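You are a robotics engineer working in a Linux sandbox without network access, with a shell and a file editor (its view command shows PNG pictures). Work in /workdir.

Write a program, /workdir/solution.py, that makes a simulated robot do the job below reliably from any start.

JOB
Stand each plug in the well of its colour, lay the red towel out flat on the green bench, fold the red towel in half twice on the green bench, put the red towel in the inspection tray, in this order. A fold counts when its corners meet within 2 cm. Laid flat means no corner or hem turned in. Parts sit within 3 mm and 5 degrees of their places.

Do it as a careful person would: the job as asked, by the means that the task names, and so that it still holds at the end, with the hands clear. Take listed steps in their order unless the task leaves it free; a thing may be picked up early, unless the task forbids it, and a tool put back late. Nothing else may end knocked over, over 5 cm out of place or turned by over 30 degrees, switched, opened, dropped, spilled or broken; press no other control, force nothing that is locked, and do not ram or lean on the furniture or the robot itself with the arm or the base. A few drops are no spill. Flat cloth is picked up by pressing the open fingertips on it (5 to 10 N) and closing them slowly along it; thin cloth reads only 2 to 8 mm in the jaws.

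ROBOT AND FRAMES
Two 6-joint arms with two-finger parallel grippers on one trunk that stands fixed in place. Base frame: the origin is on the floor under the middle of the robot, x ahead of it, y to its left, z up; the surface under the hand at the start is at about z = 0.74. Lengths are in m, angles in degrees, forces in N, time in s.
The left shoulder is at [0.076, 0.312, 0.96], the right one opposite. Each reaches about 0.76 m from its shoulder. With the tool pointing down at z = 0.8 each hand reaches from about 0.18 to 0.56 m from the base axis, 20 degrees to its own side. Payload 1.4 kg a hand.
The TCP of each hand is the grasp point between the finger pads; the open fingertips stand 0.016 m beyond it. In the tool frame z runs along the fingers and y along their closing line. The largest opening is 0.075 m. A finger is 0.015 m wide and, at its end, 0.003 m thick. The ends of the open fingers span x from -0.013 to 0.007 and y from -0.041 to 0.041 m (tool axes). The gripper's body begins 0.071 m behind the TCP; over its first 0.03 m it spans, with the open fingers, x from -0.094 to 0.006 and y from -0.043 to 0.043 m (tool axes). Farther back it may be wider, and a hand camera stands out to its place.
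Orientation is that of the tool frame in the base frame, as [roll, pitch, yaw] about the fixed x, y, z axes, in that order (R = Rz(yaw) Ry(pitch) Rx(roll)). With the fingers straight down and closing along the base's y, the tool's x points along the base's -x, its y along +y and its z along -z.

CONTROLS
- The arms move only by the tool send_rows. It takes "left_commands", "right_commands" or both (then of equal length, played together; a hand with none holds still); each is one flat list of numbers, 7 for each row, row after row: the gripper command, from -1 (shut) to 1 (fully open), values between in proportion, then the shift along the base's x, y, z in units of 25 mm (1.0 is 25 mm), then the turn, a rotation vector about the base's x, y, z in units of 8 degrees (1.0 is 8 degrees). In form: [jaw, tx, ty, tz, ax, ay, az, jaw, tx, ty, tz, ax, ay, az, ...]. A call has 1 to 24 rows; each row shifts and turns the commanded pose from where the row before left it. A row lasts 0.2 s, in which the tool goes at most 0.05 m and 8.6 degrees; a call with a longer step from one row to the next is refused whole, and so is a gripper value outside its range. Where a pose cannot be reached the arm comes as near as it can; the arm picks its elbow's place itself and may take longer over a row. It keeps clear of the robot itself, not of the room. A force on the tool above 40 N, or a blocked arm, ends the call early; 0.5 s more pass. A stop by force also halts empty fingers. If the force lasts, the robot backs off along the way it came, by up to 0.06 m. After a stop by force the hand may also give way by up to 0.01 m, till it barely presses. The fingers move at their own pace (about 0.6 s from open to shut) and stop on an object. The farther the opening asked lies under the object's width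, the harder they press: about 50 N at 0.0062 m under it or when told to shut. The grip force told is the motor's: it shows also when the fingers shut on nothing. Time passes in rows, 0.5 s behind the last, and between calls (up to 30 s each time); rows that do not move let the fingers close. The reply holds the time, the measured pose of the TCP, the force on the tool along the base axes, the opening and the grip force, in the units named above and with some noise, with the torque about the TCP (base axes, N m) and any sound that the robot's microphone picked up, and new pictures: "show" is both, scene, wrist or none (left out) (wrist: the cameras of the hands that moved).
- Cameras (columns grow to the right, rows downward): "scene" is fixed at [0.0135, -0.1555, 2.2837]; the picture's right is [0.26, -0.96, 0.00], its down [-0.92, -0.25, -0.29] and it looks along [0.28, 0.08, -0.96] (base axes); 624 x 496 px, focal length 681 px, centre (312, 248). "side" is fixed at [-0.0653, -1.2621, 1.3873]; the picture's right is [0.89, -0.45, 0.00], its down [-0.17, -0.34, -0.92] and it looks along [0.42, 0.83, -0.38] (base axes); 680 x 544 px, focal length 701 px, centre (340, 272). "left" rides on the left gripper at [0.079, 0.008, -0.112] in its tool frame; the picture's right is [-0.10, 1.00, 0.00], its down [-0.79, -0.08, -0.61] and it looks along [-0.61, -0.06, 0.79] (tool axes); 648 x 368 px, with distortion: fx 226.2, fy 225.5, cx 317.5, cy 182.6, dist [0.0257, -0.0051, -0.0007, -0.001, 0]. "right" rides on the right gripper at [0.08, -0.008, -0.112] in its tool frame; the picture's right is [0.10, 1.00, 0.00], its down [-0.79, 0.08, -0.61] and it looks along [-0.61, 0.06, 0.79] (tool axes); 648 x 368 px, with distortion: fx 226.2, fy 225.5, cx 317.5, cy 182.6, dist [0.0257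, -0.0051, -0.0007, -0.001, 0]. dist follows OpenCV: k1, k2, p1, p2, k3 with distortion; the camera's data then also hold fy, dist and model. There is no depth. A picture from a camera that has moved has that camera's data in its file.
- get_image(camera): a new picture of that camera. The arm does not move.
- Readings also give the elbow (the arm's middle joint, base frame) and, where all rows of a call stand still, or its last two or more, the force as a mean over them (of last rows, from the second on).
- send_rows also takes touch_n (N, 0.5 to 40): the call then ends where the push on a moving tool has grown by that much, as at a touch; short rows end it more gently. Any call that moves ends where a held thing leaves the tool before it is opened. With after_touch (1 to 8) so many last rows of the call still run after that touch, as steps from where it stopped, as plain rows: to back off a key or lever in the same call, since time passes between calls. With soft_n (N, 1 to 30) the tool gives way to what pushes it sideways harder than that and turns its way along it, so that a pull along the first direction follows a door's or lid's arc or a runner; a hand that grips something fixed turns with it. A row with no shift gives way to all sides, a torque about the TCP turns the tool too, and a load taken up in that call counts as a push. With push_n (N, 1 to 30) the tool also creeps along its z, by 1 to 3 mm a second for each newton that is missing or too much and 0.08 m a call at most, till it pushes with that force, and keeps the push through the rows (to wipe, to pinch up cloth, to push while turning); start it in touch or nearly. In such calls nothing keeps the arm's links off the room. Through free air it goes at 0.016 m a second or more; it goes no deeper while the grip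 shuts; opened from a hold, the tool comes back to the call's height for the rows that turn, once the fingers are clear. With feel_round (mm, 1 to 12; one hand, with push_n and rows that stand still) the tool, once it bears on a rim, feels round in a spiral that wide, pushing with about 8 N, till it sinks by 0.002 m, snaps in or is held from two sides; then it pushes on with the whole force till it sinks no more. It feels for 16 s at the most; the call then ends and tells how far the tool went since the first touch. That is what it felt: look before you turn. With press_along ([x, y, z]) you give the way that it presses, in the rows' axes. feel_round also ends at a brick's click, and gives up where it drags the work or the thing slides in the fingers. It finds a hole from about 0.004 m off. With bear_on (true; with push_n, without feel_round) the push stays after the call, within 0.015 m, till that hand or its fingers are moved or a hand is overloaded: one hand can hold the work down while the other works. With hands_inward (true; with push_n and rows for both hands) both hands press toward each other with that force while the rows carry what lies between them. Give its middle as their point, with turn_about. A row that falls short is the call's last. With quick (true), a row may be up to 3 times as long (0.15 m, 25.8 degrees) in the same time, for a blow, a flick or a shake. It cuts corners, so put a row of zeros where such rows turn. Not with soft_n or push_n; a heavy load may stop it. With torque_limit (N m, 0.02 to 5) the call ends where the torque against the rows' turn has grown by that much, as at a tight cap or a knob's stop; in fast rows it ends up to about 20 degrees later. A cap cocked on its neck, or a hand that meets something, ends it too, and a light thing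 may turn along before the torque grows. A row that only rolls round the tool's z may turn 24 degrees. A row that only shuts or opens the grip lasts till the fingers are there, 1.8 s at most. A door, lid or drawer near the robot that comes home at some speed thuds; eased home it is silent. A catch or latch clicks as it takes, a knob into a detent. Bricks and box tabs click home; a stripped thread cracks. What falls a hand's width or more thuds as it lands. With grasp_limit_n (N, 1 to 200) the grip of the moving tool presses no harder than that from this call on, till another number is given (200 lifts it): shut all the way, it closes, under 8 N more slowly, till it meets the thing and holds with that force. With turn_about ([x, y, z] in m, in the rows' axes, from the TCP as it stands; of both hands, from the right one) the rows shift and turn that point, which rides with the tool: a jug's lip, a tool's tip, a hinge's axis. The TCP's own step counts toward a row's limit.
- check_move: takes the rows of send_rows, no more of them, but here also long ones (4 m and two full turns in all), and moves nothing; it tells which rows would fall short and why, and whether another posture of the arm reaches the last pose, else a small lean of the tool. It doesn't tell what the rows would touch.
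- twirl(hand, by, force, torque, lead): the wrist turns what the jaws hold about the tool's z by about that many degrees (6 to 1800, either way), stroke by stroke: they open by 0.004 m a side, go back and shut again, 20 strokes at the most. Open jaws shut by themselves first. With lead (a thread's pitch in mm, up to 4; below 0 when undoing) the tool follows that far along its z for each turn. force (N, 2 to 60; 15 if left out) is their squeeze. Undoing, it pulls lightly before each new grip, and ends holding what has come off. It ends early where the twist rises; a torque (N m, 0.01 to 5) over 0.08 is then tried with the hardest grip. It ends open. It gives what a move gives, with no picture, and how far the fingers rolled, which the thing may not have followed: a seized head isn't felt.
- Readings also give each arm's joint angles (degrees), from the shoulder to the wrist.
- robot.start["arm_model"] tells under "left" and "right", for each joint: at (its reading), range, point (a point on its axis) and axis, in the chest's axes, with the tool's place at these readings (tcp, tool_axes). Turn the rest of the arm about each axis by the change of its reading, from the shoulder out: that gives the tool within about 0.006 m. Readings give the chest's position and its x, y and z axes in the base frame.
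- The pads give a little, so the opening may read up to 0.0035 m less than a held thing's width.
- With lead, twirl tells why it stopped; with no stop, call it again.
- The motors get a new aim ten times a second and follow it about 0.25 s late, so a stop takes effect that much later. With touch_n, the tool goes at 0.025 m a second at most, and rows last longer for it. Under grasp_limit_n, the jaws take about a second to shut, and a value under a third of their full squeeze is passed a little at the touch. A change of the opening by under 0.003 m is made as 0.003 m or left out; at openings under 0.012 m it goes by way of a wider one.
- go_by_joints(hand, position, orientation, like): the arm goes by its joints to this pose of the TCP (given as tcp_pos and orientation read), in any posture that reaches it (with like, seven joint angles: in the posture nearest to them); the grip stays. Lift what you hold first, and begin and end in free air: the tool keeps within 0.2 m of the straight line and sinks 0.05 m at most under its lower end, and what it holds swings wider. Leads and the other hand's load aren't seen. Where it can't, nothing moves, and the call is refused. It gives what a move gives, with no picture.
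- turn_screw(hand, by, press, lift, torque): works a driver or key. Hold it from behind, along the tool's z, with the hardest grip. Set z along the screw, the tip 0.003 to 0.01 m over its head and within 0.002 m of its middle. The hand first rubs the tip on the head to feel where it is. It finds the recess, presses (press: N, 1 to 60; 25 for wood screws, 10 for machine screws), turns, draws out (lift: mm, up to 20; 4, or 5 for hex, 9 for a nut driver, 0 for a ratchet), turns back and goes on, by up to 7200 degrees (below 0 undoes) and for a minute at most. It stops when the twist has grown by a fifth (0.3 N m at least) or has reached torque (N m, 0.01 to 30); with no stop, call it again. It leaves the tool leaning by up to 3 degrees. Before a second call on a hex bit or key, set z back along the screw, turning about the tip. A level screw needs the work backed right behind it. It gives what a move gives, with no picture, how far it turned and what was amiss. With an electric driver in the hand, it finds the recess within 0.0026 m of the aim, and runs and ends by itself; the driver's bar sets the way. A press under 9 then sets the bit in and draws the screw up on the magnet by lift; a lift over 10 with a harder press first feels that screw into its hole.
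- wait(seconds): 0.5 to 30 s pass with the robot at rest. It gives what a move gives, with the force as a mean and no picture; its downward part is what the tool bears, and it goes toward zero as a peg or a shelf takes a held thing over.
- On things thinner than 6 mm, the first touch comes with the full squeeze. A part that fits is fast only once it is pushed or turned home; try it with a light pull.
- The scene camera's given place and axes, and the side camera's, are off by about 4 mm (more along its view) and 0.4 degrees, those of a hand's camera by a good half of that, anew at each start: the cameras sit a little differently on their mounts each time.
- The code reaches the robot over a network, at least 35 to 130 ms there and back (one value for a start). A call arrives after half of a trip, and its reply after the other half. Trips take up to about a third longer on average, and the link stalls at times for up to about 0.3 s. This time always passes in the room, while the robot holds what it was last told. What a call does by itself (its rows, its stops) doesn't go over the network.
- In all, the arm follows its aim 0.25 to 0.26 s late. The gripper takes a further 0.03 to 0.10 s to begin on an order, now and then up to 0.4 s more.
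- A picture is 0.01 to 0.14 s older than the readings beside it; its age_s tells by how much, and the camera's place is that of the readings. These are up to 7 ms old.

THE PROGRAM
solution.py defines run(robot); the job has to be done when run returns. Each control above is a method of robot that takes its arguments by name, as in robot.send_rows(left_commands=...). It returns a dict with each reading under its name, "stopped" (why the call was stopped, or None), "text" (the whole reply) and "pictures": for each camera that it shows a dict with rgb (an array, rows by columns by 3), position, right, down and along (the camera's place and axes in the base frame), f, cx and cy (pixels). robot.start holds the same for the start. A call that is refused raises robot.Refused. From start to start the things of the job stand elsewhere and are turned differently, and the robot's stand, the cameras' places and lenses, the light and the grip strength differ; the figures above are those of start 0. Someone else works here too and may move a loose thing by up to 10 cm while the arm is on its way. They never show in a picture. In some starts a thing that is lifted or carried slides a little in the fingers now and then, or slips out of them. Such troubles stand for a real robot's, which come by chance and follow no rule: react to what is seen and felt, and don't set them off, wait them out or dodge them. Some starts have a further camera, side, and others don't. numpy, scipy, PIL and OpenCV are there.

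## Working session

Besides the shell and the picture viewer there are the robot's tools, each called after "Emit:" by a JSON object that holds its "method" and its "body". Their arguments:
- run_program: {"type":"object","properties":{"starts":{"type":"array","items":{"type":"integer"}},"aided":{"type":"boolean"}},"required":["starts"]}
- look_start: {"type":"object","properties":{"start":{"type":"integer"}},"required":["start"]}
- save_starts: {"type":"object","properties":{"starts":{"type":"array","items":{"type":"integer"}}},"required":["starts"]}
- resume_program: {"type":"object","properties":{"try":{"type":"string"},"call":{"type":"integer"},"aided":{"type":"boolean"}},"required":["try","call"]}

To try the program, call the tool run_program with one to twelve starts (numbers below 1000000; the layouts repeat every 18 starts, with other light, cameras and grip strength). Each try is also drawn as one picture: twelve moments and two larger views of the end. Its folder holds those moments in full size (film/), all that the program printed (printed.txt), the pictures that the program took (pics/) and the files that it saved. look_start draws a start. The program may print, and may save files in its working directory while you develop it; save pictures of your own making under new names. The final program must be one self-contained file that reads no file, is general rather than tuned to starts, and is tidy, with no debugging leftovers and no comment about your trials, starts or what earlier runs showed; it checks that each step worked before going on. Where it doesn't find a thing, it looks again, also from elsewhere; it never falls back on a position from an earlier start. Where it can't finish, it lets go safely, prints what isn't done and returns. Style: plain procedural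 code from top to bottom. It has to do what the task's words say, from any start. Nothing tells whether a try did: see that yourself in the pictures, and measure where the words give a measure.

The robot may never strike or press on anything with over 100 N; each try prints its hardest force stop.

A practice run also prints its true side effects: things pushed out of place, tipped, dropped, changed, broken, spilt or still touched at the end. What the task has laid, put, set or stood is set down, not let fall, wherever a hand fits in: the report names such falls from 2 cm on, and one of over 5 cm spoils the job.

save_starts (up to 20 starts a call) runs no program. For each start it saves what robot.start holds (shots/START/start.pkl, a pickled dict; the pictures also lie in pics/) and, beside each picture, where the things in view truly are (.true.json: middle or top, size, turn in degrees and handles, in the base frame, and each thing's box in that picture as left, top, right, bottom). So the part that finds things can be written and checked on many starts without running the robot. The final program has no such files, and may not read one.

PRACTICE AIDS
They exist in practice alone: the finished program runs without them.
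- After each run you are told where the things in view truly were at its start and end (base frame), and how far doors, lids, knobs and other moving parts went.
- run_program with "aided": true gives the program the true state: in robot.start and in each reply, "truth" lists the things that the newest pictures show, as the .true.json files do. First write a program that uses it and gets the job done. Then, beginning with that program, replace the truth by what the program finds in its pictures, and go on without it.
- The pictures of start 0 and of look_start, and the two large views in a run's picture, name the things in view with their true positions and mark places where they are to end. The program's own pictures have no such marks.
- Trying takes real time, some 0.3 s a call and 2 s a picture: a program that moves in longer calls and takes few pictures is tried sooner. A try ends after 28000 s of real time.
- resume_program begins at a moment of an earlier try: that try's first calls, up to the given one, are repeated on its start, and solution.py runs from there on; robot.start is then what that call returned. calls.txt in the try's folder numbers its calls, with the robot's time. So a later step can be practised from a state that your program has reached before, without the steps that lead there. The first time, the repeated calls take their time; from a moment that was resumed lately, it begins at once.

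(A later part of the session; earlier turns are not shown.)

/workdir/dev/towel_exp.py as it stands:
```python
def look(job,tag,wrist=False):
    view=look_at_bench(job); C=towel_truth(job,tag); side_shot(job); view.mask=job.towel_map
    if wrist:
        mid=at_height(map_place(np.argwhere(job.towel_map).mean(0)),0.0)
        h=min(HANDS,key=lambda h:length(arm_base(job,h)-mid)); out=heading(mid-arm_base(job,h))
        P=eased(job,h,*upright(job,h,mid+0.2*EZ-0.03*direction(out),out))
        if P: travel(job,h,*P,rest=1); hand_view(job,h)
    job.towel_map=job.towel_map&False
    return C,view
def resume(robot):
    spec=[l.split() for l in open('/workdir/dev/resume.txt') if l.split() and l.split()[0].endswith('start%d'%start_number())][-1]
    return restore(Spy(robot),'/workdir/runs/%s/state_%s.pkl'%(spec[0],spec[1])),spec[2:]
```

```bash
cd /workdir; ls; wc -l src/*; ls dev | tr '\n' ' '; cat dev/build.sh dev/go.sh dev/resume.txt
```

```text
__pycache__
dev
old
pics
runs
shots
solution.py
src
start0
   70 src/00_head.py
  136 src/10_geometry.py
  102 src/20_arm.py
  205 src/30_views.py
  220 src/40_motion.py
  199 src/50_calibrate.py
  181 src/55_handles.py
  117 src/60_plugs.py
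  276 src/62_plug_moves.py
  130 src/70_cloth_moves.py
   65 src/72_outline.py
  127 src/74_spread.py
 1828 total
_all.py a.png b.png base0.py build.sh call.txt devtools.py exp_cal.py exp_now.py exp_p1.py exp_p2.py exp_p3.py exp_t1.py exp_t2.py exp_t3.py exp_t4.py exp_t5.py fit0.py fit1.py fit2.py fit3.py fit4.py fit5.py fit6.py fit7.py fit8.py fits.pkl go.sh last.sh lib.py mk2.py mk3.py mkset.py obs.pkl pics.py resume.txt scenes0.png scenes1.png scenes2.png set.pkl set2.pkl set3.pkl t1.py t10.py t11.py t12.py t13.py t14.py t15.py t16.py t17.py t18.py t19.py t2.py t20.py t21.py t22.py t23.py t24.py t25.py t26.py t27.py t28.py t29.py t3.py t30.py t31.py t32.py t33.py t3_body.py t4.py t4_body.py t5.py t5_body.py t6.py t6_body.py t7.py t8.py t9.py towel_exp.py tw.py #!/bin/bash
# usage: build.sh [experiment.py]   (dev build)   |   build.sh final
cd /workdir
if [ "$1" == "final" ]; then
  cat src/*.py | grep -v '#DEV$' > solution.py
elif [ -n "$1" ]; then
  cat $(ls src/*.py | grep -v 90_) dev/devtools.py dev/$1 > solution.py
else
  cat src/*.py dev/devtools.py > solution.py
fi
python3 -m py_compile solution.py && wc -l solution.py
#!/bin/bash
# go.sh body.py RUN STATE [CALL] [args]: build an experiment that resumes from that state
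cd /workdir; body=$1; run=$2; st=$3; call=$4; shift 4
[ "$call" == "-" ] && call=$(python3 -c "
import re;print([l.split('call')[1].split()[0] for l in open('runs/$run/notes.txt') if 'CHECKPOINT $st ' in l][-1])")
echo "$run $st $@" >> dev/resume.txt; echo $((call+1)) > dev/call.txt
cat dev/towel_exp.py dev/$body > dev/exp_now.py; dev/build.sh exp_now.py; echo resume $run call $call
008_start0 plugs
008_start14 plugs
014_start0 s3 3
015_start0 end 2
014_start0 s1 2
017_start0 end 2 03 03
018_start0 s1 pegS edge edge0 strad tip acr edge15 tip15
```

```bash
cd /workdir; cat src/00_head.py src/10_geometry.py src/40_motion.py
```

```text
"""Stand six plugs in their wells, then flatten a towel, fold it twice and lay it in the tray.

All places are kept in the bench frame: origin in the middle of the bench top, x away from
the robot, y to its left, z up. Lengths are in m.
"""
import itertools
from types import SimpleNamespace as Record

import cv2
import numpy as np
from scipy import ndimage
from scipy.optimize import least_squares

EX, EY, EZ = np.eye(3)
HANDS = ("left", "right")

# The things of the job.
BENCH_Z = 0.74
BENCH_HALF = np.array([0.3497, 0.4593])
BENCH_BEVEL = 0.0012
RACK_TOP = 0.024
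RACK_HALF = np.array([0.0385, 0.1203])
WELLS_MIDDLE = np.array([0.0078, 0.0019, 0.0])
WELL_PITCH = 0.040
WELL_FLOOR = 0.008
TRAY_FLOOR = 0.004
TRAY_AHEAD = 0.161
TRAY_HALF = 0.119
COLOURS = ("white", "yellow", "orange", "green", "blue", "black")
FOOT_RADIUS = {colour: 0.009 + 0.0015 * i for i, colour in enumerate(COLOURS)}
FOOT_TOP = 0.020
PLUG_TOP = 0.056
HANDLE_RADIUS = 0.0072
LYING_HEIGHT = 0.0095
LYING_TILT = dict(zip(COLOURS, np.radians([93, 96, 97, 100, 100, 94])))
TOWEL_SIDE = 0.30

# The robot.
ARM_BASE = {"left": np.array([0.06, 0.3, 0.96]), "right": np.array([0.06, -0.3, 0.96])}
SHOULDER_OUT, UPPER_ARM, FOREARM, WRIST = 0.02, 0.264, 0.2523, 0.074
FOREARM_BEND = np.radians(13.76)
TCP_FROM_WRIST = np.array([0.044, 0.0, 0.1665])
JOINT_RANGE = np.radians([[-148, 148], [-88, 118], [22, 175], [-88, 88], [-88, 88], [-118, 118]])
SLAB = ([-0.10, -0.43, 0.797], [0.16, 0.43, 0.86])
POST = ([-0.14, -0.05, 0.0], [-0.02, 0.05, 2.0])
FULL_OPEN = 0.075
TIP = 0.016

# Handling the plugs.
GRIP_HEIGHT = 0.045
PLUG_OPENING = 0.030
CARRY_RISE = 0.09
RELAY_COST = 3.0
HOLDS = list(itertools.product(HANDS, (0, 12, 24, 36, 46, 54, 60, -15, -30, -42, -48)))
TOUCH = 12.0

# Handling the towel.
CLOTH_LEAST = 0.0008

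# The map of the bench: x down the rows, y along the columns.
CELL = 0.002
MAP_HALF = BENCH_HALF + 0.10


class Trouble(Exception):
    """A step of the job could not be done."""


class Slipped(Exception):
    """A hand has lost what it held."""


# ---------------------------------------------------------------- geometry

def unit(v):
    v = np.asarray(v, float)
    return v / np.maximum(np.linalg.norm(v, axis=-1, keepdims=True), 1e-12)


def length(v):
    return np.linalg.norm(v, axis=-1)


def rotation(vector):
    return cv2.Rodrigues(np.asarray(vector, float))[0]


def rotation_vector(matrix):
    return cv2.Rodrigues(np.ascontiguousarray(matrix))[0].ravel()


def at_height(xy, z):
    xy = np.asarray(xy, float)[..., :2]
    return np.concatenate([xy, np.full(xy.shape[:-1] + (1,), z)], -1)


def heading(v):
    return np.arctan2(v[1], v[0])


def direction(angle):
    return np.array([np.cos(angle), np.sin(angle), 0.0])


def tool_axes(yaw, lean=0.0, toward=None):
    """Fingers down with the camera behind them as seen along yaw, then leant so that
    the fingers point toward a heading (by default toward yaw)."""
    toward = yaw if toward is None else toward
    return rotation(np.cross(direction(toward), EZ) * lean) @ rotation(EZ * yaw) @ np.diag([-1.0, 1.0, -1.0])


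def project(view, points):
    local = (np.asarray(points, float) - view.place) @ view.axes
    x, y = np.moveaxis(local[..., :2] / np.maximum(local[..., 2:], 1e-4), -1, 0)
    k1, k2, p1, p2, k3 = view.dist
    r2 = np.minimum(x * x + y * y, 4.0)
    gain = 1 + k1 * r2 + k2 * r2 ** 2 + k3 * r2 ** 3
    bent = [x * gain + 2 * p1 * x * y + p2 * (r2 + 2 * x * x), y * gain + p1 * (r2 + 2 * y * y) + 2 * p2 * x * y]
    return np.stack(bent, -1) * view.focal + view.centre


def rays(view, pixels):
    pixels = np.asarray(pixels, float)
    lens = np.array([[view.focal[0], 0, view.centre[0]], [0, view.focal[1], view.centre[1]], [0, 0, 1]])
    flat = cv2.undistortPoints(pixels.reshape(-1, 1, 2), lens, view.dist).reshape(pixels.shape)
    return unit(at_height(flat, 1.0) @ view.axes.T)


def on_plane(view, pixels, z=0.0):
    ray = rays(view, pixels)
    return view.place + ray * ((z - view.place[2]) / np.minimum(ray[..., 2:], -1e-3))


def in_picture(view, pixels, border=1):
    height, width = view.rgb.shape[:2]
    return np.all((pixels >= border) & (pixels <= np.array([width, height]) - 1 - border), -1)


def sample(image, pixels):
    """Values of an image between its pixels."""
    pixels = np.asarray(pixels, np.float32)
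    flat = pixels.reshape(-1, 2)
    flat = np.vstack([flat, np.zeros((-len(flat) % 256, 2), np.float32)]).reshape(-1, 256, 2)
    values = cv2.remap(image.astype(np.float32, copy=False), flat, None, cv2.INTER_LINEAR,
                       borderMode=cv2.BORDER_REPLICATE)
    return values.reshape((-1,) + image.shape[2:])[:pixels.size // 2].reshape(pixels.shape[:-1] + image.shape[2:])


def shape_mask(view, corners):
    """The pixels that a convex shape covers."""
    points = np.vstack([np.linspace(a, b, 12) for a, b in itertools.combinations(corners, 2)])
    points = points[unit(points - view.place) @ view.axes[:, 2] > 0.45]
    mask = np.zeros(view.light.shape, np.uint8)
    if len(points) > 2:
        cv2.fillConvexPoly(mask, cv2.convexHull(np.round(project(view, points)).astype(np.int32)), 1)
    return mask > 0


def nudged(view, change):
    """The view with its camera shifted by change[:3] and turned by change[3:]."""
    return Record(**{**vars(view), "place": view.place + change[:3], "axes": rotation(change[3:]) @ view.axes})


def map_points(z=0.0):
    x, y = (np.arange(-half, half, CELL) + CELL / 2 for half in MAP_HALF)
    return at_height(np.stack(np.meshgrid(x, y, indexing="ij"), -1), z)


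def map_place(cells):
    return (np.asarray(cells, float) + 0.5) * CELL - MAP_HALF


def map_value(chart, points):
    cells = (np.asarray(points, float)[..., :2] + MAP_HALF) / CELL - 0.5
    return sample(chart, cells[..., ::-1])


def top_view(view, image, z=0.0):
    """An image of this view, laid out on the map at height z; zero where the view ends."""
    pixels = project(view, map_points(z)).astype(np.float32)
    return cv2.remap(image.astype(np.float32), pixels, None, cv2.INTER_LINEAR)


def blobs(mask):
    """The connected parts of a mask, largest first."""
    count, labels, stats, _ = cv2.connectedComponentsWithStats(mask.astype(np.uint8))
    order = 1 + np.argsort(-stats[1:, cv2.CC_STAT_AREA])
    return [labels == i for i in order[:12]]


def disc(radius):
    return cv2.getStructuringElement(cv2.MORPH_ELLIPSE, (2 * radius + 1, 2 * radius + 1))


def grown(mask, radius):
    return cv2.dilate(mask.astype(np.uint8), disc(radius)) > 0


def shrunk(mask, radius):
    return cv2.erode(mask.astype(np.uint8), disc(radius)) > 0


def bounding_rectangle(points):
    """Middle, short and long side, and the heading of the short side."""
    middle, (a, b), angle = cv2.minAreaRect(np.asarray(points, np.float32)[:, :2] * 1000)
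    return np.array(middle) / 1000, min(a, b) / 1000, max(a, b) / 1000, np.radians(angle + (0 if a < b else 90))


# ---------------------------------------------------------------- moving

def finger_corners(opening, side):
    """Corners of a hull round one finger, in the tool frame."""
    levels = ((TIP, -0.010, 0.003), (-0.064, -0.094, 0.027))
    return np.array([[x, side * (opening / 2 + y), z] for z, back, thick in levels
                     for x in (back, 0.006) for y in (0.0, thick)])


def arm_balls(job, hand, q, opening=FULL_OPEN):
    """Middles and radii of balls that cover the hand and the arm, in the bench frame."""
    place, axes, (shoulder, elbow, wrist, cuff) = chain(hand, q)
    half = opening / 2
    tool = np.array([[-0.002, side * (half + 0.002), 0.008, 0.009] for side in (-1, 1)]
                    + [[-0.018, side * (half + 0.006), -0.022, 0.022] for side in (-1, 1)]
                    + [[x, side * (half + 0.010), -0.056, 0.020] for side in (-1, 1) for x in (-0.008, -0.044, -0.078)]
                    + [[-0.044, 0, -0.085, 0.056], [-0.044, 0, -0.140, 0.036], [0.030, 0, -0.125, 0.020],
                       [0.085, 0, -0.117, 0.028]])
    motor = cuff + 0.055 * unit(np.cross(cuff - wrist, np.cross(EZ, direction(q[0]))))
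    links = [motor, cuff, (cuff + wrist) / 2, *np.linspace(wrist, elbow, 6), *np.linspace(elbow, shoulder, 5)[1:]]
    middles = np.vstack([place + tool[:, :3] @ axes.T, links])
    return (middles - job.origin) @ job.frame, np.r_[tool[:, 3], 0.04, 0.045, 0.06, [0.045] * 5, 0.06, [0.045] * 4]


def arm_mask(job, view, hand):
    """The pixels of a view that an arm may cover."""
    mask = np.zeros(view.light.shape, np.uint8)
    for middle, radius in zip(*arm_balls(job, hand, read_joints(job, hand), job.reply[hand + "_grip_width"])):
        depth = (middle - view.place) @ view.axes[:, 2]
        if depth > 0.4 * length(middle - view.place):
            size = view.focal[0] * (1.15 * radius + 0.015) * length(middle - view.place) / depth ** 2
            cv2.circle(mask, tuple(np.round(project(view, middle)).astype(int).tolist()), int(size), 1, -1)
    return mask > 0


def stand_mask(job, view):
    """The pixels of a view that the slab under the arms covers."""
    return shape_mask(view, (np.array(list(itertools.product(*np.transpose(SLAB)))) - job.origin) @ job.frame)


def box_distance(points, low, high):
    return length(np.maximum(np.maximum(low - points, points - high), 0))


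def leaflet_distance(job, points):
    if job.leaflet is None:
        return np.ones(np.shape(points)[:-1])
    local = (points - job.leaflet.foot) @ job.leaflet.axes
    return box_distance(local, [0, -job.leaflet.half, -0.2], [0.3, job.leaflet.half, 0.315])


def fixed_distance(job, points):
    """Distance of points from the robot's own stand and from the leaflet."""
    in_base = points @ job.frame.T + job.origin
    return np.min([box_distance(in_base, *SLAB), box_distance(in_base, *POST), leaflet_distance(job, points)], 0)


def arm_gap(balls, others):
    return (length(balls[0][:, None] - others[0]) - balls[1][:, None] - others[1]).min()


def room(job, hand, q, opening=FULL_OPEN, other=None):
    """Least gap between this arm and the stand, the leaflet and the other arm."""
    middles, radii = arm_balls(job, hand, q, opening)
    gap = (fixed_distance(job, middles) - radii)[:-2].min()
    return gap if other is None else min(gap, arm_gap((middles, radii), other))


def other_hand(hand):
    return HANDS[1 - HANDS.index(hand)]


def is_holding(job, hand):
    return job.arms[hand].least_width > 0


def other_balls(job, hand):
    return arm_balls(job, other_hand(hand), read_joints(job, other_hand(hand)))


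def send(job, rows, **options):
    """Play rows (by hand) in calls of 24 at most, until one is stopped."""
    count = len(next(iter(rows.values())))
    show = options.pop("show", None)
    for first in range(0, count, 24):
        commands = {hand + "_commands": np.ravel(steps[first:first + 24]).tolist() for hand, steps in rows.items()}
        last = {"show": show} if show and first + 24 >= count else {}
        job.reply = job.robot.send_rows(**commands, **options, **last)
        for hand in HANDS:
            if job.reply[hand + "_grip_width"] < job.arms[hand].least_width:
                job.arms[hand].least_width = -1.0
                raise Slipped(hand)
        if job.reply["stopped"]:
            return False
    return True


def jaw(job, hand):
    return float(np.clip(2 * job.arms[hand].opening / FULL_OPEN - 1, -1, 1))


def follow(job, paths, speed=0.15, rest=0, **options):
    """Lead hands through poses of the motors (base frame) in straight lines, in step with each other."""
    rows = {hand: [] for hand in paths}
    here = {hand: read_pose(job.reply, hand) for hand in paths}
    for goals in zip(*paths.values()):
        goals = dict(zip(paths, goals))
        steps = {hand: np.r_[(goals[hand][0] - here[hand][0]) / 0.025,
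                             np.degrees(rotation_vector(goals[hand][1] @ here[hand][1].T)) / 8] for hand in paths}
        count = max(1, *(int(np.ceil(max(length(step[:3]) / (8 * speed), length(step[3:]) / min(1.0, 8 * speed))))
                         for step in steps.values()))
        for hand in paths:
            rows[hand] += [[jaw(job, hand), *steps[hand] / count]] * count
        here = goals
    for hand in paths:
        rows[hand] += [[jaw(job, hand), 0, 0, 0, 0, 0, 0]] * rest
    return send(job, rows, **options)


def move(job, paths, **options):
    """Lead hands through true poses (bench frame) in straight lines."""
    return follow(job, {hand: [chain(hand, motor_joints(job, hand, np.asarray(place, float), axes))[:2]
                               for place, axes in path] for hand, path in paths.items()}, **options)


def shift(job, hand, by, **options):
    place, axes = read_pose(job.reply, hand)
    return follow(job, {hand: [(place + job.frame @ by, axes)]}, **options)


def set_jaws(job, hands, opening, rows=1, **options):
    """Open or shut the jaws of one hand or of several, over so many rows."""
    steps = {}
    for hand in [hands] if isinstance(hands, str) else hands:
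        before = 2 * job.reply[hand + "_grip_width"] / FULL_OPEN - 1
        job.arms[hand].opening, job.arms[hand].least_width = opening, -1.0
        steps[hand] = [[value, 0, 0, 0, 0, 0, 0] for value in np.linspace(min(before, 1), jaw(job, hand), rows + 1)[1:]]
    return send(job, steps, **options)


def joint_path(job, hand, goal, height):
    """Joint angles from here to the goal with the fingertips at least so high, clear of everything; or None."""
    here, other = read_joints(job, hand), other_balls(job, hand)
    opening = job.reply[hand + "_grip_width"]

    def raised(q, by):
        place, axes, _ = chain(hand, q)
        return joints_for(hand, place + by * EZ, axes)

    def tip_height(q):
        return chain(hand, q)[0][2] - TIP - job.origin[2]

    wanted = min(0.015, room(job, hand, here, opening, other) - 0.003, room(job, hand, goal, opening, other) - 0.003)
    lowest = min(height, tip_height(here), tip_height(goal)) - 0.01
    folded = lambda q: np.r_[q[0], FOLDED[1:5], q[5]]
    for stops in ([], [raised((here + goal) / 2, 0.05)], [raised(here, 0.06), raised(goal, 0.06)],
                  [raised(here, 0.14), raised(goal, 0.14)], [folded((here + goal) / 2)], [folded(here), folded(goal)]):
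        stops = [here, *stops, goal]
        path = []
        for a, b in zip(stops, stops[1:]):
            turn = np.degrees(max(np.abs(b - a).max(), length(rotation_vector(chain(hand, b)[1] @ chain(hand, a)[1].T))))
            path += list(np.linspace(a, b, 2 + int(max(turn / 7.5, length(chain(hand, b)[0] - chain(hand, a)[0]) / 0.036)))[1:])
        if all(slack(q) > min(0, slack(here)) and tip_height(q) > lowest and room(job, hand, q, opening, other) > wanted
               for q in path):
            return path
    return None


def swing(job, hand, goal, height=0.10, **options):
    """Go through free air to these joint angles."""
    path = joint_path(job, hand, goal, height)
    tight = path is None or min(arm_gap(arm_balls(job, hand, q), other_balls(job, hand)) for q in path) < 0.05
    if tight and not is_holding(job, other_hand(hand)):
        park(job, other_hand(hand), away=True)
        path = joint_path(job, hand, goal, height)
    if path is None:
        raise Trouble("the %s arm has no clear way" % hand)
    return follow(job, {hand: [chain(hand, q)[:2] for q in path]}, **{"speed": 0.22, **options})


def travel(job, hand, place, axes, height=0.10, **options):
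    """Go to a pose by way of free air: up, across and down."""
    here, held = pose(job, hand)
    if here[2] - TIP < height - 0.01:
        move(job, {hand: [(at_height(here, height + TIP), held)]})
    if place[2] - TIP >= height - 0.01:
        return swing(job, hand, motor_joints(job, hand, place, axes), height, **options)
    swing(job, hand, motor_joints(job, hand, at_height(place, height + TIP), axes), height)
    return move(job, {hand: [(place, axes)]}, **options)


FOLDED = np.radians([0, -28, 118, 82, 0, 0])


def covered_share(job, hand, q, points):
    """The share of these points that the arm would hide from the scene camera."""
    middles, radii = arm_balls(job, hand, q)
    sights = unit(points - job.scene.place)
    off = length(np.cross(sights[:, None], middles - job.scene.place))
    return np.mean(np.any(off < 1.15 * radii + 0.02, 1))


def park(job, hand, keep_in_view=None, away=False):
    """Fold the arm out of the way of the other one, or out of the scene camera's sight of some points."""
    here = read_joints(job, hand)
    if keep_in_view is not None and covered_share(job, hand, here, keep_in_view) == 0:
        return
    outward = 1 if hand == "left" else -1
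    choices = [np.r_[np.radians(turn) * outward, FOLDED[1:]] for turn in ([75] if away else range(-60, 136, 15))]
    cost = lambda q: abs(q[0] - here[0]) + (0 if away else 300 * covered_share(job, hand, q, keep_in_view))
    place, axes = pose(job, hand)
    if place[2] < 0.10:
        move(job, {hand: [(at_height(place, 0.11), axes)]})
    for q in sorted(choices, key=cost):
        path = joint_path(job, hand, q, 0.10)
        if path is not None:
            follow(job, {hand: [chain(hand, step)[:2] for step in path]}, speed=0.22)
            return
```

```bash
cd /workdir; cat src/70_cloth_moves.py src/72_outline.py src/74_spread.py
```

```text
# ---------------------------------------------------------------- handling cloth

def wrapped(angle):
    return (angle + np.pi) % (2 * np.pi) - np.pi


def tip(job, hand):
    place, axes = pose(job, hand)
    return place + TIP * axes[:, 2]


def tool_yaw(axes):
    return heading(axes[:, 1]) - np.pi / 2


def ground_place(point, axes):
    """Where the TCP is when the lowest part of the fingertips is at this point."""
    return point - axes @ [np.interp(axes[2, 0], [-0.15, 0.15], [0.006, -0.010]), 0, TIP]


def elbow_is_bent(q, axes):
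    """A straight arm reads forces badly; the less the hand leans, the more easily it can bend the elbow by leaning."""
    return np.degrees(q[2]) > np.interp(-axes[2, 2], [0.3, 0.75, 1.0], [34, 48, 58])


def pinch_holds(job, around, hand, spots):
    """Ways for a hand to pinch cloth, the best first. Each spot gives a point, the heading that the jaws close along,
    their opening and a cost."""
    holds = []
    for spot, side in itertools.product(spots, (-90, 90)):
        yaw, ways = spot.closing + np.radians(side), []
        for lean in (0, 12, 24, 36, 46, 54, -15, -30):
            axes = tool_axes(yaw, np.radians(lean))
            place = ground_place(spot.point + 0.003 * EZ, axes)
            cost = pose_cost(job, around, hand, place, axes) + (lean / 18) ** 2 + spot.cost
            cost += 5 * (not elbow_is_bent(motor_joints(job, hand, place + 0.03 * EZ, axes), axes))
            ways.append(Record(**{**vars(spot), "cost": cost}, hand=hand, yaw=yaw, axes=axes))
        holds.append(min(ways, key=lambda way: way.cost))
    return sorted((hold for hold in holds if hold.cost < np.inf), key=lambda hold: hold.cost)


def pinch(job, hold, force=8):
    """Press the open fingertips on the cloth and close them slowly along it. True if they have some.
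    The hold's corner is looked at once more from close by, as it may have moved."""
    hand, axes, place = hold.hand, hold.axes, ground_place(hold.point, hold.axes)
    job.arms[hand].opening = hold.opening
    travel(job, hand, place + 0.07 * EZ, axes, rest=1)
    view = hand_view(job, hand)
    moved = corner_shift(view, hold.corner)
    note("corner moved", moved)  #DEV
    if moved is None:
        return False
    place = place + moved - at_height(drift(job, hand, view), 0.0)
    move(job, {hand: [(place + 0.025 * EZ, axes)]}, speed=0.08, rest=1)
    settle(job, hand, place + 0.025 * EZ, axes)
    move(job, {hand: [(place + 0.001 * EZ, axes)]}, speed=0.04, touch_n=TOUCH)
    press = {"push_n": force, "press_along": [0, 0, -1]}
    send(job, {hand: [[jaw(job, hand), 0, 0, 0, 0, 0, 0]] * 4}, **press)
    pressed = (pose(job, hand)[0] - place) * 1000  #DEV
    for _ in range(4):
        widths = np.r_[np.arange(job.reply[hand + "_grip_width"], 0.008, -0.006), 0, 0]
        rows = [[2 * width / FULL_OPEN - 1, *job.frame @ hold.creep * -closed / 0.025, 0, 0, 0]
                for width, closed in zip(widths[1:], np.diff(widths))]
        if send(job, {hand: rows}, **press):
            break
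    set_jaws(job, hand, 0.0, grasp_limit_n=40)
    state(job, hand, "pinched", pressed, (pose(job, hand)[0] - place) * 1000)  #DEV
    shift(job, hand, 0.015 * EZ, speed=0.05, rest=1)
    return has_cloth(job, hand)


def has_cloth(job, hand):
    held = job.reply[hand + "_grip_width"] > CLOTH_LEAST
    job.arms[hand].least_width = CLOTH_LEAST / 2 if held else -1.0
    return held


def eased(job, hand, point, axes):
    """The pose with the fingertips at this point, leant from these axes no more than the arm's reach asks; or None."""
    across = np.cross(direction(heading(point - arm_base(job, hand))), EZ)
    for lean in sorted(range(-72, 125, 4), key=abs):
        leant = rotation(across * np.radians(lean)) @ axes
        q = motor_joints(job, hand, point - TIP * leant[:, 2], leant)
        if slack(q) > 4 and elbow_is_bent(q, leant) and room(job, hand, q, 0.01) > 0.008:
            return point - TIP * leant[:, 2], leant
    return None


def upright(job, hand, point, yaw=None):
    """A key for tip_paths: the fingers point down at this point, and are turned as near to a yaw as the wrist allows."""
    out = heading(point - arm_base(job, hand))
    return np.asarray(point, float), tool_axes(out if yaw is None else out + np.clip(wrapped(yaw - out), -1.9, 1.9))


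def tip_paths(job, keys, starts=None):
    """Poses that lead the fingertips of hands in step and in straight lines through keys (a point and the wanted axes);
    None if that cannot be done."""
    stops = {}
    for hand in keys:
        poses = [starts[hand] if starts else pose(job, hand)] + [eased(job, hand, *key) for key in keys[hand]]
        if any(stop is None for stop in poses):
            return None
        stops[hand] = np.array([np.r_[place + TIP * axes[:, 2], motor_joints(job, hand, place, axes)] for place, axes in poses])
    spans = np.max([np.maximum(length(steps[:, :3]) / 0.029, np.abs(steps[:, 3:]).max(1) / 0.13)
                    for steps in (np.diff(rows, axis=0) for rows in stops.values())], 0)
    paths = {hand: [eased(job, hand, row[:3], true_pose(job, hand, row[3:])[1])
                    for a, b, span in zip(rows, rows[1:], spans) for row in np.linspace(a, b, 2 + int(span))[1:]]
             for hand, rows in stops.items()}
    if any(step is None for path in paths.values() for step in path):
        return None
    for steps in zip(*paths.values()):
        balls = [arm_balls(job, hand, motor_joints(job, hand, *step), 0.01) for hand, step in zip(paths, steps)]
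        if len(balls) == 2 and arm_gap(*balls) < 0.003:
            return None
    return paths


def lead(job, keys, **options):
    paths = tip_paths(job, keys)
    if paths is None:
        raise Trouble("the towel cannot be led that way")
    return move(job, paths, **options)


def let_go(job, hands):
    """Open the jaws gently and rise clear of the cloth."""
    set_jaws(job, hands, 0.03, rows=3)
    lead(job, {hand: [(tip(job, hand) + 0.09 * EZ, pose(job, hand)[1])] for hand in hands}, speed=0.08)


# ---------------------------------------------------------------- the towel's outline

def towel_in(view, z=0.004):
    """What a view shows of the towel: the places that it covers, its outline (anticlockwise), middle and area; or None."""
    red = (top_view(view, view.red, z) > 0.5) & (top_view(view, view.hidden, z) < 0.5)
    parts = blobs(grown(shrunk(grown(red, 1), 2), 1))
    if not parts or parts[0].sum() * CELL ** 2 < 0.002:
        return None
    covered = ndimage.binary_fill_holes(parts[0])
    points = at_height(map_place(np.argwhere(covered)), 0.0)
    border = cv2.findContours(covered.astype(np.uint8), cv2.RETR_EXTERNAL, cv2.CHAIN_APPROX_NONE)[0][0][:, 0, ::-1]
    return Record(points=points, outline=at_height(map_place(border), 0.0), middle=points.mean(0), area=len(points) * CELL ** 2)


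def corner_near(towel, end):
    """A tip of the outline, the way inward from it, and the angle that the towel fills round it."""
    near = towel.points[length(towel.points - end) < 0.045]
    return Record(tip=end, inward=unit(near.mean(0) - end), angle=2 * len(near) * CELL ** 2 / 0.045 ** 2)


def outermost(towel, outward):
    out = towel.outline @ outward
    end = towel.outline[np.argmax(out)]
    return corner_near(towel, towel.outline[(out > out.max() - 0.002) & (length(towel.outline - end) < 0.01)].mean(0))


def corner_shift(view, corner):
    """How far from its known place a close view shows a corner; None if it doesn't show it."""
    steps = np.arange(-0.05, 0.05, 0.001)
    points = corner.tip + at_height(np.stack(np.meshgrid(steps, steps), -1), 0.003)
    pixels = project(view, points)
    red = shrunk((sample(view.red, pixels) > 0.5) & (sample(view.hidden, pixels) < 0.5) & in_picture(view, pixels), 1)
    offsets = at_height(points[red] - corner.tip, 0.0)
    if len(offsets) < 100:
        return None
    out = -offsets @ corner.inward - 0.25 * np.abs(offsets @ np.cross(EZ, corner.inward))
    moved = offsets[out > out.max() - 0.002].mean(0)
    return moved - 0.001 * corner.inward if length(moved) < 0.04 else None


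def outline_corners(towel):
    """The tips of the outline, anticlockwise."""
    corners = []
    for corner in sorted((outermost(towel, direction(angle)) for angle in np.radians(np.arange(0, 360, 15))), key=lambda corner: corner.angle):
        if all(length(corner.tip - other.tip) > 0.035 for other in corners):
            corners.append(corner)
    return sorted(corners, key=lambda corner: heading(corner.tip - towel.middle))


def hems(towel):
    """Pairs of tips that may be the two ends of one side of the towel, with the towel on the left of the way from
    the first to the second; the likeliest first."""
    found = []
    for first, second in itertools.permutations(outline_corners(towel), 2):
        span, along = length(second.tip - first.tip), unit(second.tip - first.tip)
        beyond = np.max((towel.outline - first.tip) @ np.cross(along, EZ))
        chord = np.linspace(first.tip, second.tip, 12)
        wavy = length(chord[:, None] - towel.outline).min(1).max()
        if 0.24 < span < 0.38 and beyond < 0.035 and wavy < 0.045:
            blunt = sum((max(np.degrees(corner.angle) - 105, 0) / 15) ** 2 + (max(75 - np.degrees(corner.angle), 0) / 30) ** 2
                        for corner in (first, second))
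            found.append(Record(cost=blunt + (max(0.295 - span, 0) / 0.02) ** 2 + (max(beyond, wavy) / 0.025) ** 2, ends=(first, second)))
    return sorted(found, key=lambda hem: hem.cost)


# ---------------------------------------------------------------- spreading the towel

def corner_holds(job, around, hand, corner):
    """Ways to pinch a corner of the towel, with the jaws closing more or less across it."""
    spots = []
    for turn in np.radians([0, -20, 20, -40, 40]):
        closing = heading(corner.inward) + np.pi / 2 + turn
        point = corner.tip + 0.022 * corner.inward - 0.012 * np.sin(turn) * direction(closing)
        spots.append(Record(point=point, closing=closing, opening=0.045, cost=(turn / 0.5) ** 2, corner=corner, creep=np.zeros(3)))
    return pinch_holds(job, around, hand, spots)


def hem_holds(job, around, hand, corner, along, across):
    """Ways to pinch the end of a hem, best with the jaws closing square to it, like a peg on a line."""
    spots = []
    for turn in np.radians([0, 22, 45, 68, 90, -22, -45]):
        closing = np.cos(turn) * across + np.sin(turn) * along
        outer = corner.tip + (0.016 - 0.006 * np.sin(turn)) * along + (0.016 - 0.006 * np.cos(turn)) * across
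        outer = outer + 0.03 * max(-np.sin(turn), 0) * along
        spots.append(Record(point=outer + 0.018 * closing, closing=heading(closing), opening=0.036, creep=0.6 * closing,
                            cost=(turn / 0.5) ** 2, corner=corner))
    return pinch_holds(job, around, hand, spots)


def between_arms(job):
    return (arm_base(job, "left") + arm_base(job, "right")) / 2


def lay_keys(job, ends, yaws, middle, depth, span=None):
    """Keys for two hands that hold the towel at two places: lift it, draw it taut between them and lay it out,
    moving toward or away from the robot so that the side that was up stays up."""
    span, turn = span or length(ends["left"] - ends["right"]), wrapped(np.pi / 2 - heading(ends["left"] - ends["right"]))
    way = -np.sign((rotation(EZ * turn) @ (middle - ends["left"]))[0])
    centre = np.array([-0.15, np.clip(between_arms(job)[1], span / 2 - 0.085, 0.40 - span / 2), 0.0])
    start = centre - way * (depth / 2 + 0.02) * EX
    stops = [(0, depth + 0.06, 0.99), (0, depth + 0.005, 1.0), (depth - 0.03, 0.04, 1.0), (depth + 0.02, 0.025, 1.0), (depth + 0.02, 0.006, 1.0)]
    keys = {}
    for hand, side in zip(HANDS, (0.5, -0.5)):
        keys[hand] = [upright(job, hand, at_height(ends[hand], 0.12), yaws[hand])]
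        keys[hand] += [upright(job, hand, start + [way * travelled, side * span * taut, height], yaws[hand] + turn)
                       for travelled, height, taut in stops]
    return keys, turn


def draw_taut(job):
    for step in range(14):
        line = unit(tip(job, "left") - tip(job, "right"))
        send(job, {hand: [[-1, *job.frame @ line * side * 0.1, 0, 0, 0]] * 2 + [[-1, 0, 0, 0, 0, 0, 0]] * 2 for hand, side in zip(HANDS, (1, -1))})
        pulls = [-side * np.array(job.reply[hand + "_force"]) @ job.frame @ line for hand, side in zip(HANDS, (1, -1))]
        if min(pulls) > 4:
            break
    note("  taut", step, length(tip(job, "left") - tip(job, "right")), np.array(pulls))  #DEV
    return length(tip(job, "left") - tip(job, "right")) - 0.004


def lay_out(job, middle, depth):
    ends, yaws = {hand: tip(job, hand) for hand in HANDS}, {hand: tool_yaw(pose(job, hand)[1]) for hand in HANDS}
    keys, _ = lay_keys(job, ends, yaws, middle, depth)
    lead(job, {hand: keys[hand][:2] for hand in HANDS}, speed=0.12, rest=1)
    keys, _ = lay_keys(job, ends, yaws, middle, depth, draw_taut(job))
    side_shot(job); towel_truth(job, "hanging")  #DEV
    lead(job, {hand: keys[hand][2:] for hand in HANDS}, speed=0.10, rest=1)
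    side_shot(job)  #DEV
    let_go(job, HANDS)


def plan_hem(job, towel, hem):
    """The best holds for laying the towel out by one of its sides, or None."""
    around, plans = surroundings(job), []
    for ends in (hem.ends, hem.ends[::-1]):
        along, across = unit(ends[1].tip - ends[0].tip), unit(np.cross(EZ, hem.ends[1].tip - hem.ends[0].tip))
        choices = [hem_holds(job, around, hand, end, way * along, across)[:4] for hand, end, way in zip(HANDS, ends, (1, -1))]
        for holds in itertools.product(*choices):
            turn = wrapped(np.pi / 2 - heading(holds[0].point - holds[1].point))
            twist = sum(abs(wrapped(tool_yaw(upright(job, hold.hand, np.array([-0.15, between_arms(job)[1] + side, 0]), hold.yaw + turn)[1]) - hold.yaw - turn))
                        for hold, side in zip(holds, (0.13, -0.13)))
            plans.append(Record(cost=holds[0].cost + holds[1].cost + 4 * twist + turn ** 2, holds=holds))
    for plan in sorted(plans, key=lambda plan: plan.cost)[:6]:
        holds = dict(zip(HANDS, plan.holds))
        keys, _ = lay_keys(job, {hand: holds[hand].point for hand in HANDS}, {hand: holds[hand].yaw for hand in HANDS},
                           towel.middle, length(hem.ends[0].tip - hem.ends[1].tip) - 0.03)
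        if tip_paths(job, keys, {hand: (ground_place(hold.point, hold.axes), hold.axes) for hand, hold in holds.items()}):
            return plan
    return None


def lay_by_hem(job, towel, hem, plan):
    first, second = plan.holds
    if pinch(job, first) and pinch(job, second):
        lay_out(job, towel.middle, 0.32)
    else:
        let_go(job, HANDS)


def plan_drag(job, towel):
    """Where to take the towel with one hand, and keys to hang it up and draw it out along the bench; or None."""
    around, plans = surroundings(job), []
    for hand, start, way in (("left", -0.08, 1), ("right", 0.36, -1)):
        for shorter in (0.0, 0.06, 0.12):
            keys = [upright(job, hand, np.array([-0.16, start + way * (shorter + travelled), height]))
                    for travelled, height in ((0, 0.52), (0, 0.47), (0.40 - shorter, 0.08 + shorter), (0.49 - shorter, 0.05 + shorter))]
            if all(eased(job, hand, *key) for key in keys):
                effort = 5 * length(keys[0][0] - arm_base(job, hand)) + 20 * shorter
                plans += [Record(cost=hold.cost + 1.5 * corner.angle + effort, hold=hold, keys=keys, way=way)
                          for corner in outline_corners(towel) for hold in corner_holds(job, around, hand, corner)[:1]]
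                break
    return min(plans, key=lambda plan: plan.cost, default=None)


def lay_by_ends(job, plan):
    """Draw the towel out from one hand. Its trailing end is a corner: take that too, and lay the towel out by the two.
    What trails then is a corner next to that one."""
    holder, catcher = plan.hold.hand, other_hand(plan.hold.hand)
    park(job, catcher, away=True)
    if not pinch(job, plan.hold):
        return let_go(job, [holder])
    lead(job, {holder: [(plan.hold.point + 0.12 * EZ, plan.hold.axes), upright(job, holder, at_height(plan.hold.point, 0.42)), plan.keys[0]]}, rest=4)
    lead(job, {holder: plan.keys[1:]}, speed=0.12, rest=1)
    towel = towel_in(scene_view(job))
    towel_truth(job, "dragged")  #DEV
    holds = corner_holds(job, surroundings(job), catcher, outermost(towel, -plan.way * EY)) if towel else []
    if holds and pinch(job, holds[0]):
        lay_out(job, tip(job, "left") + EX, 0.25)
    else:
        let_go(job, HANDS)
```

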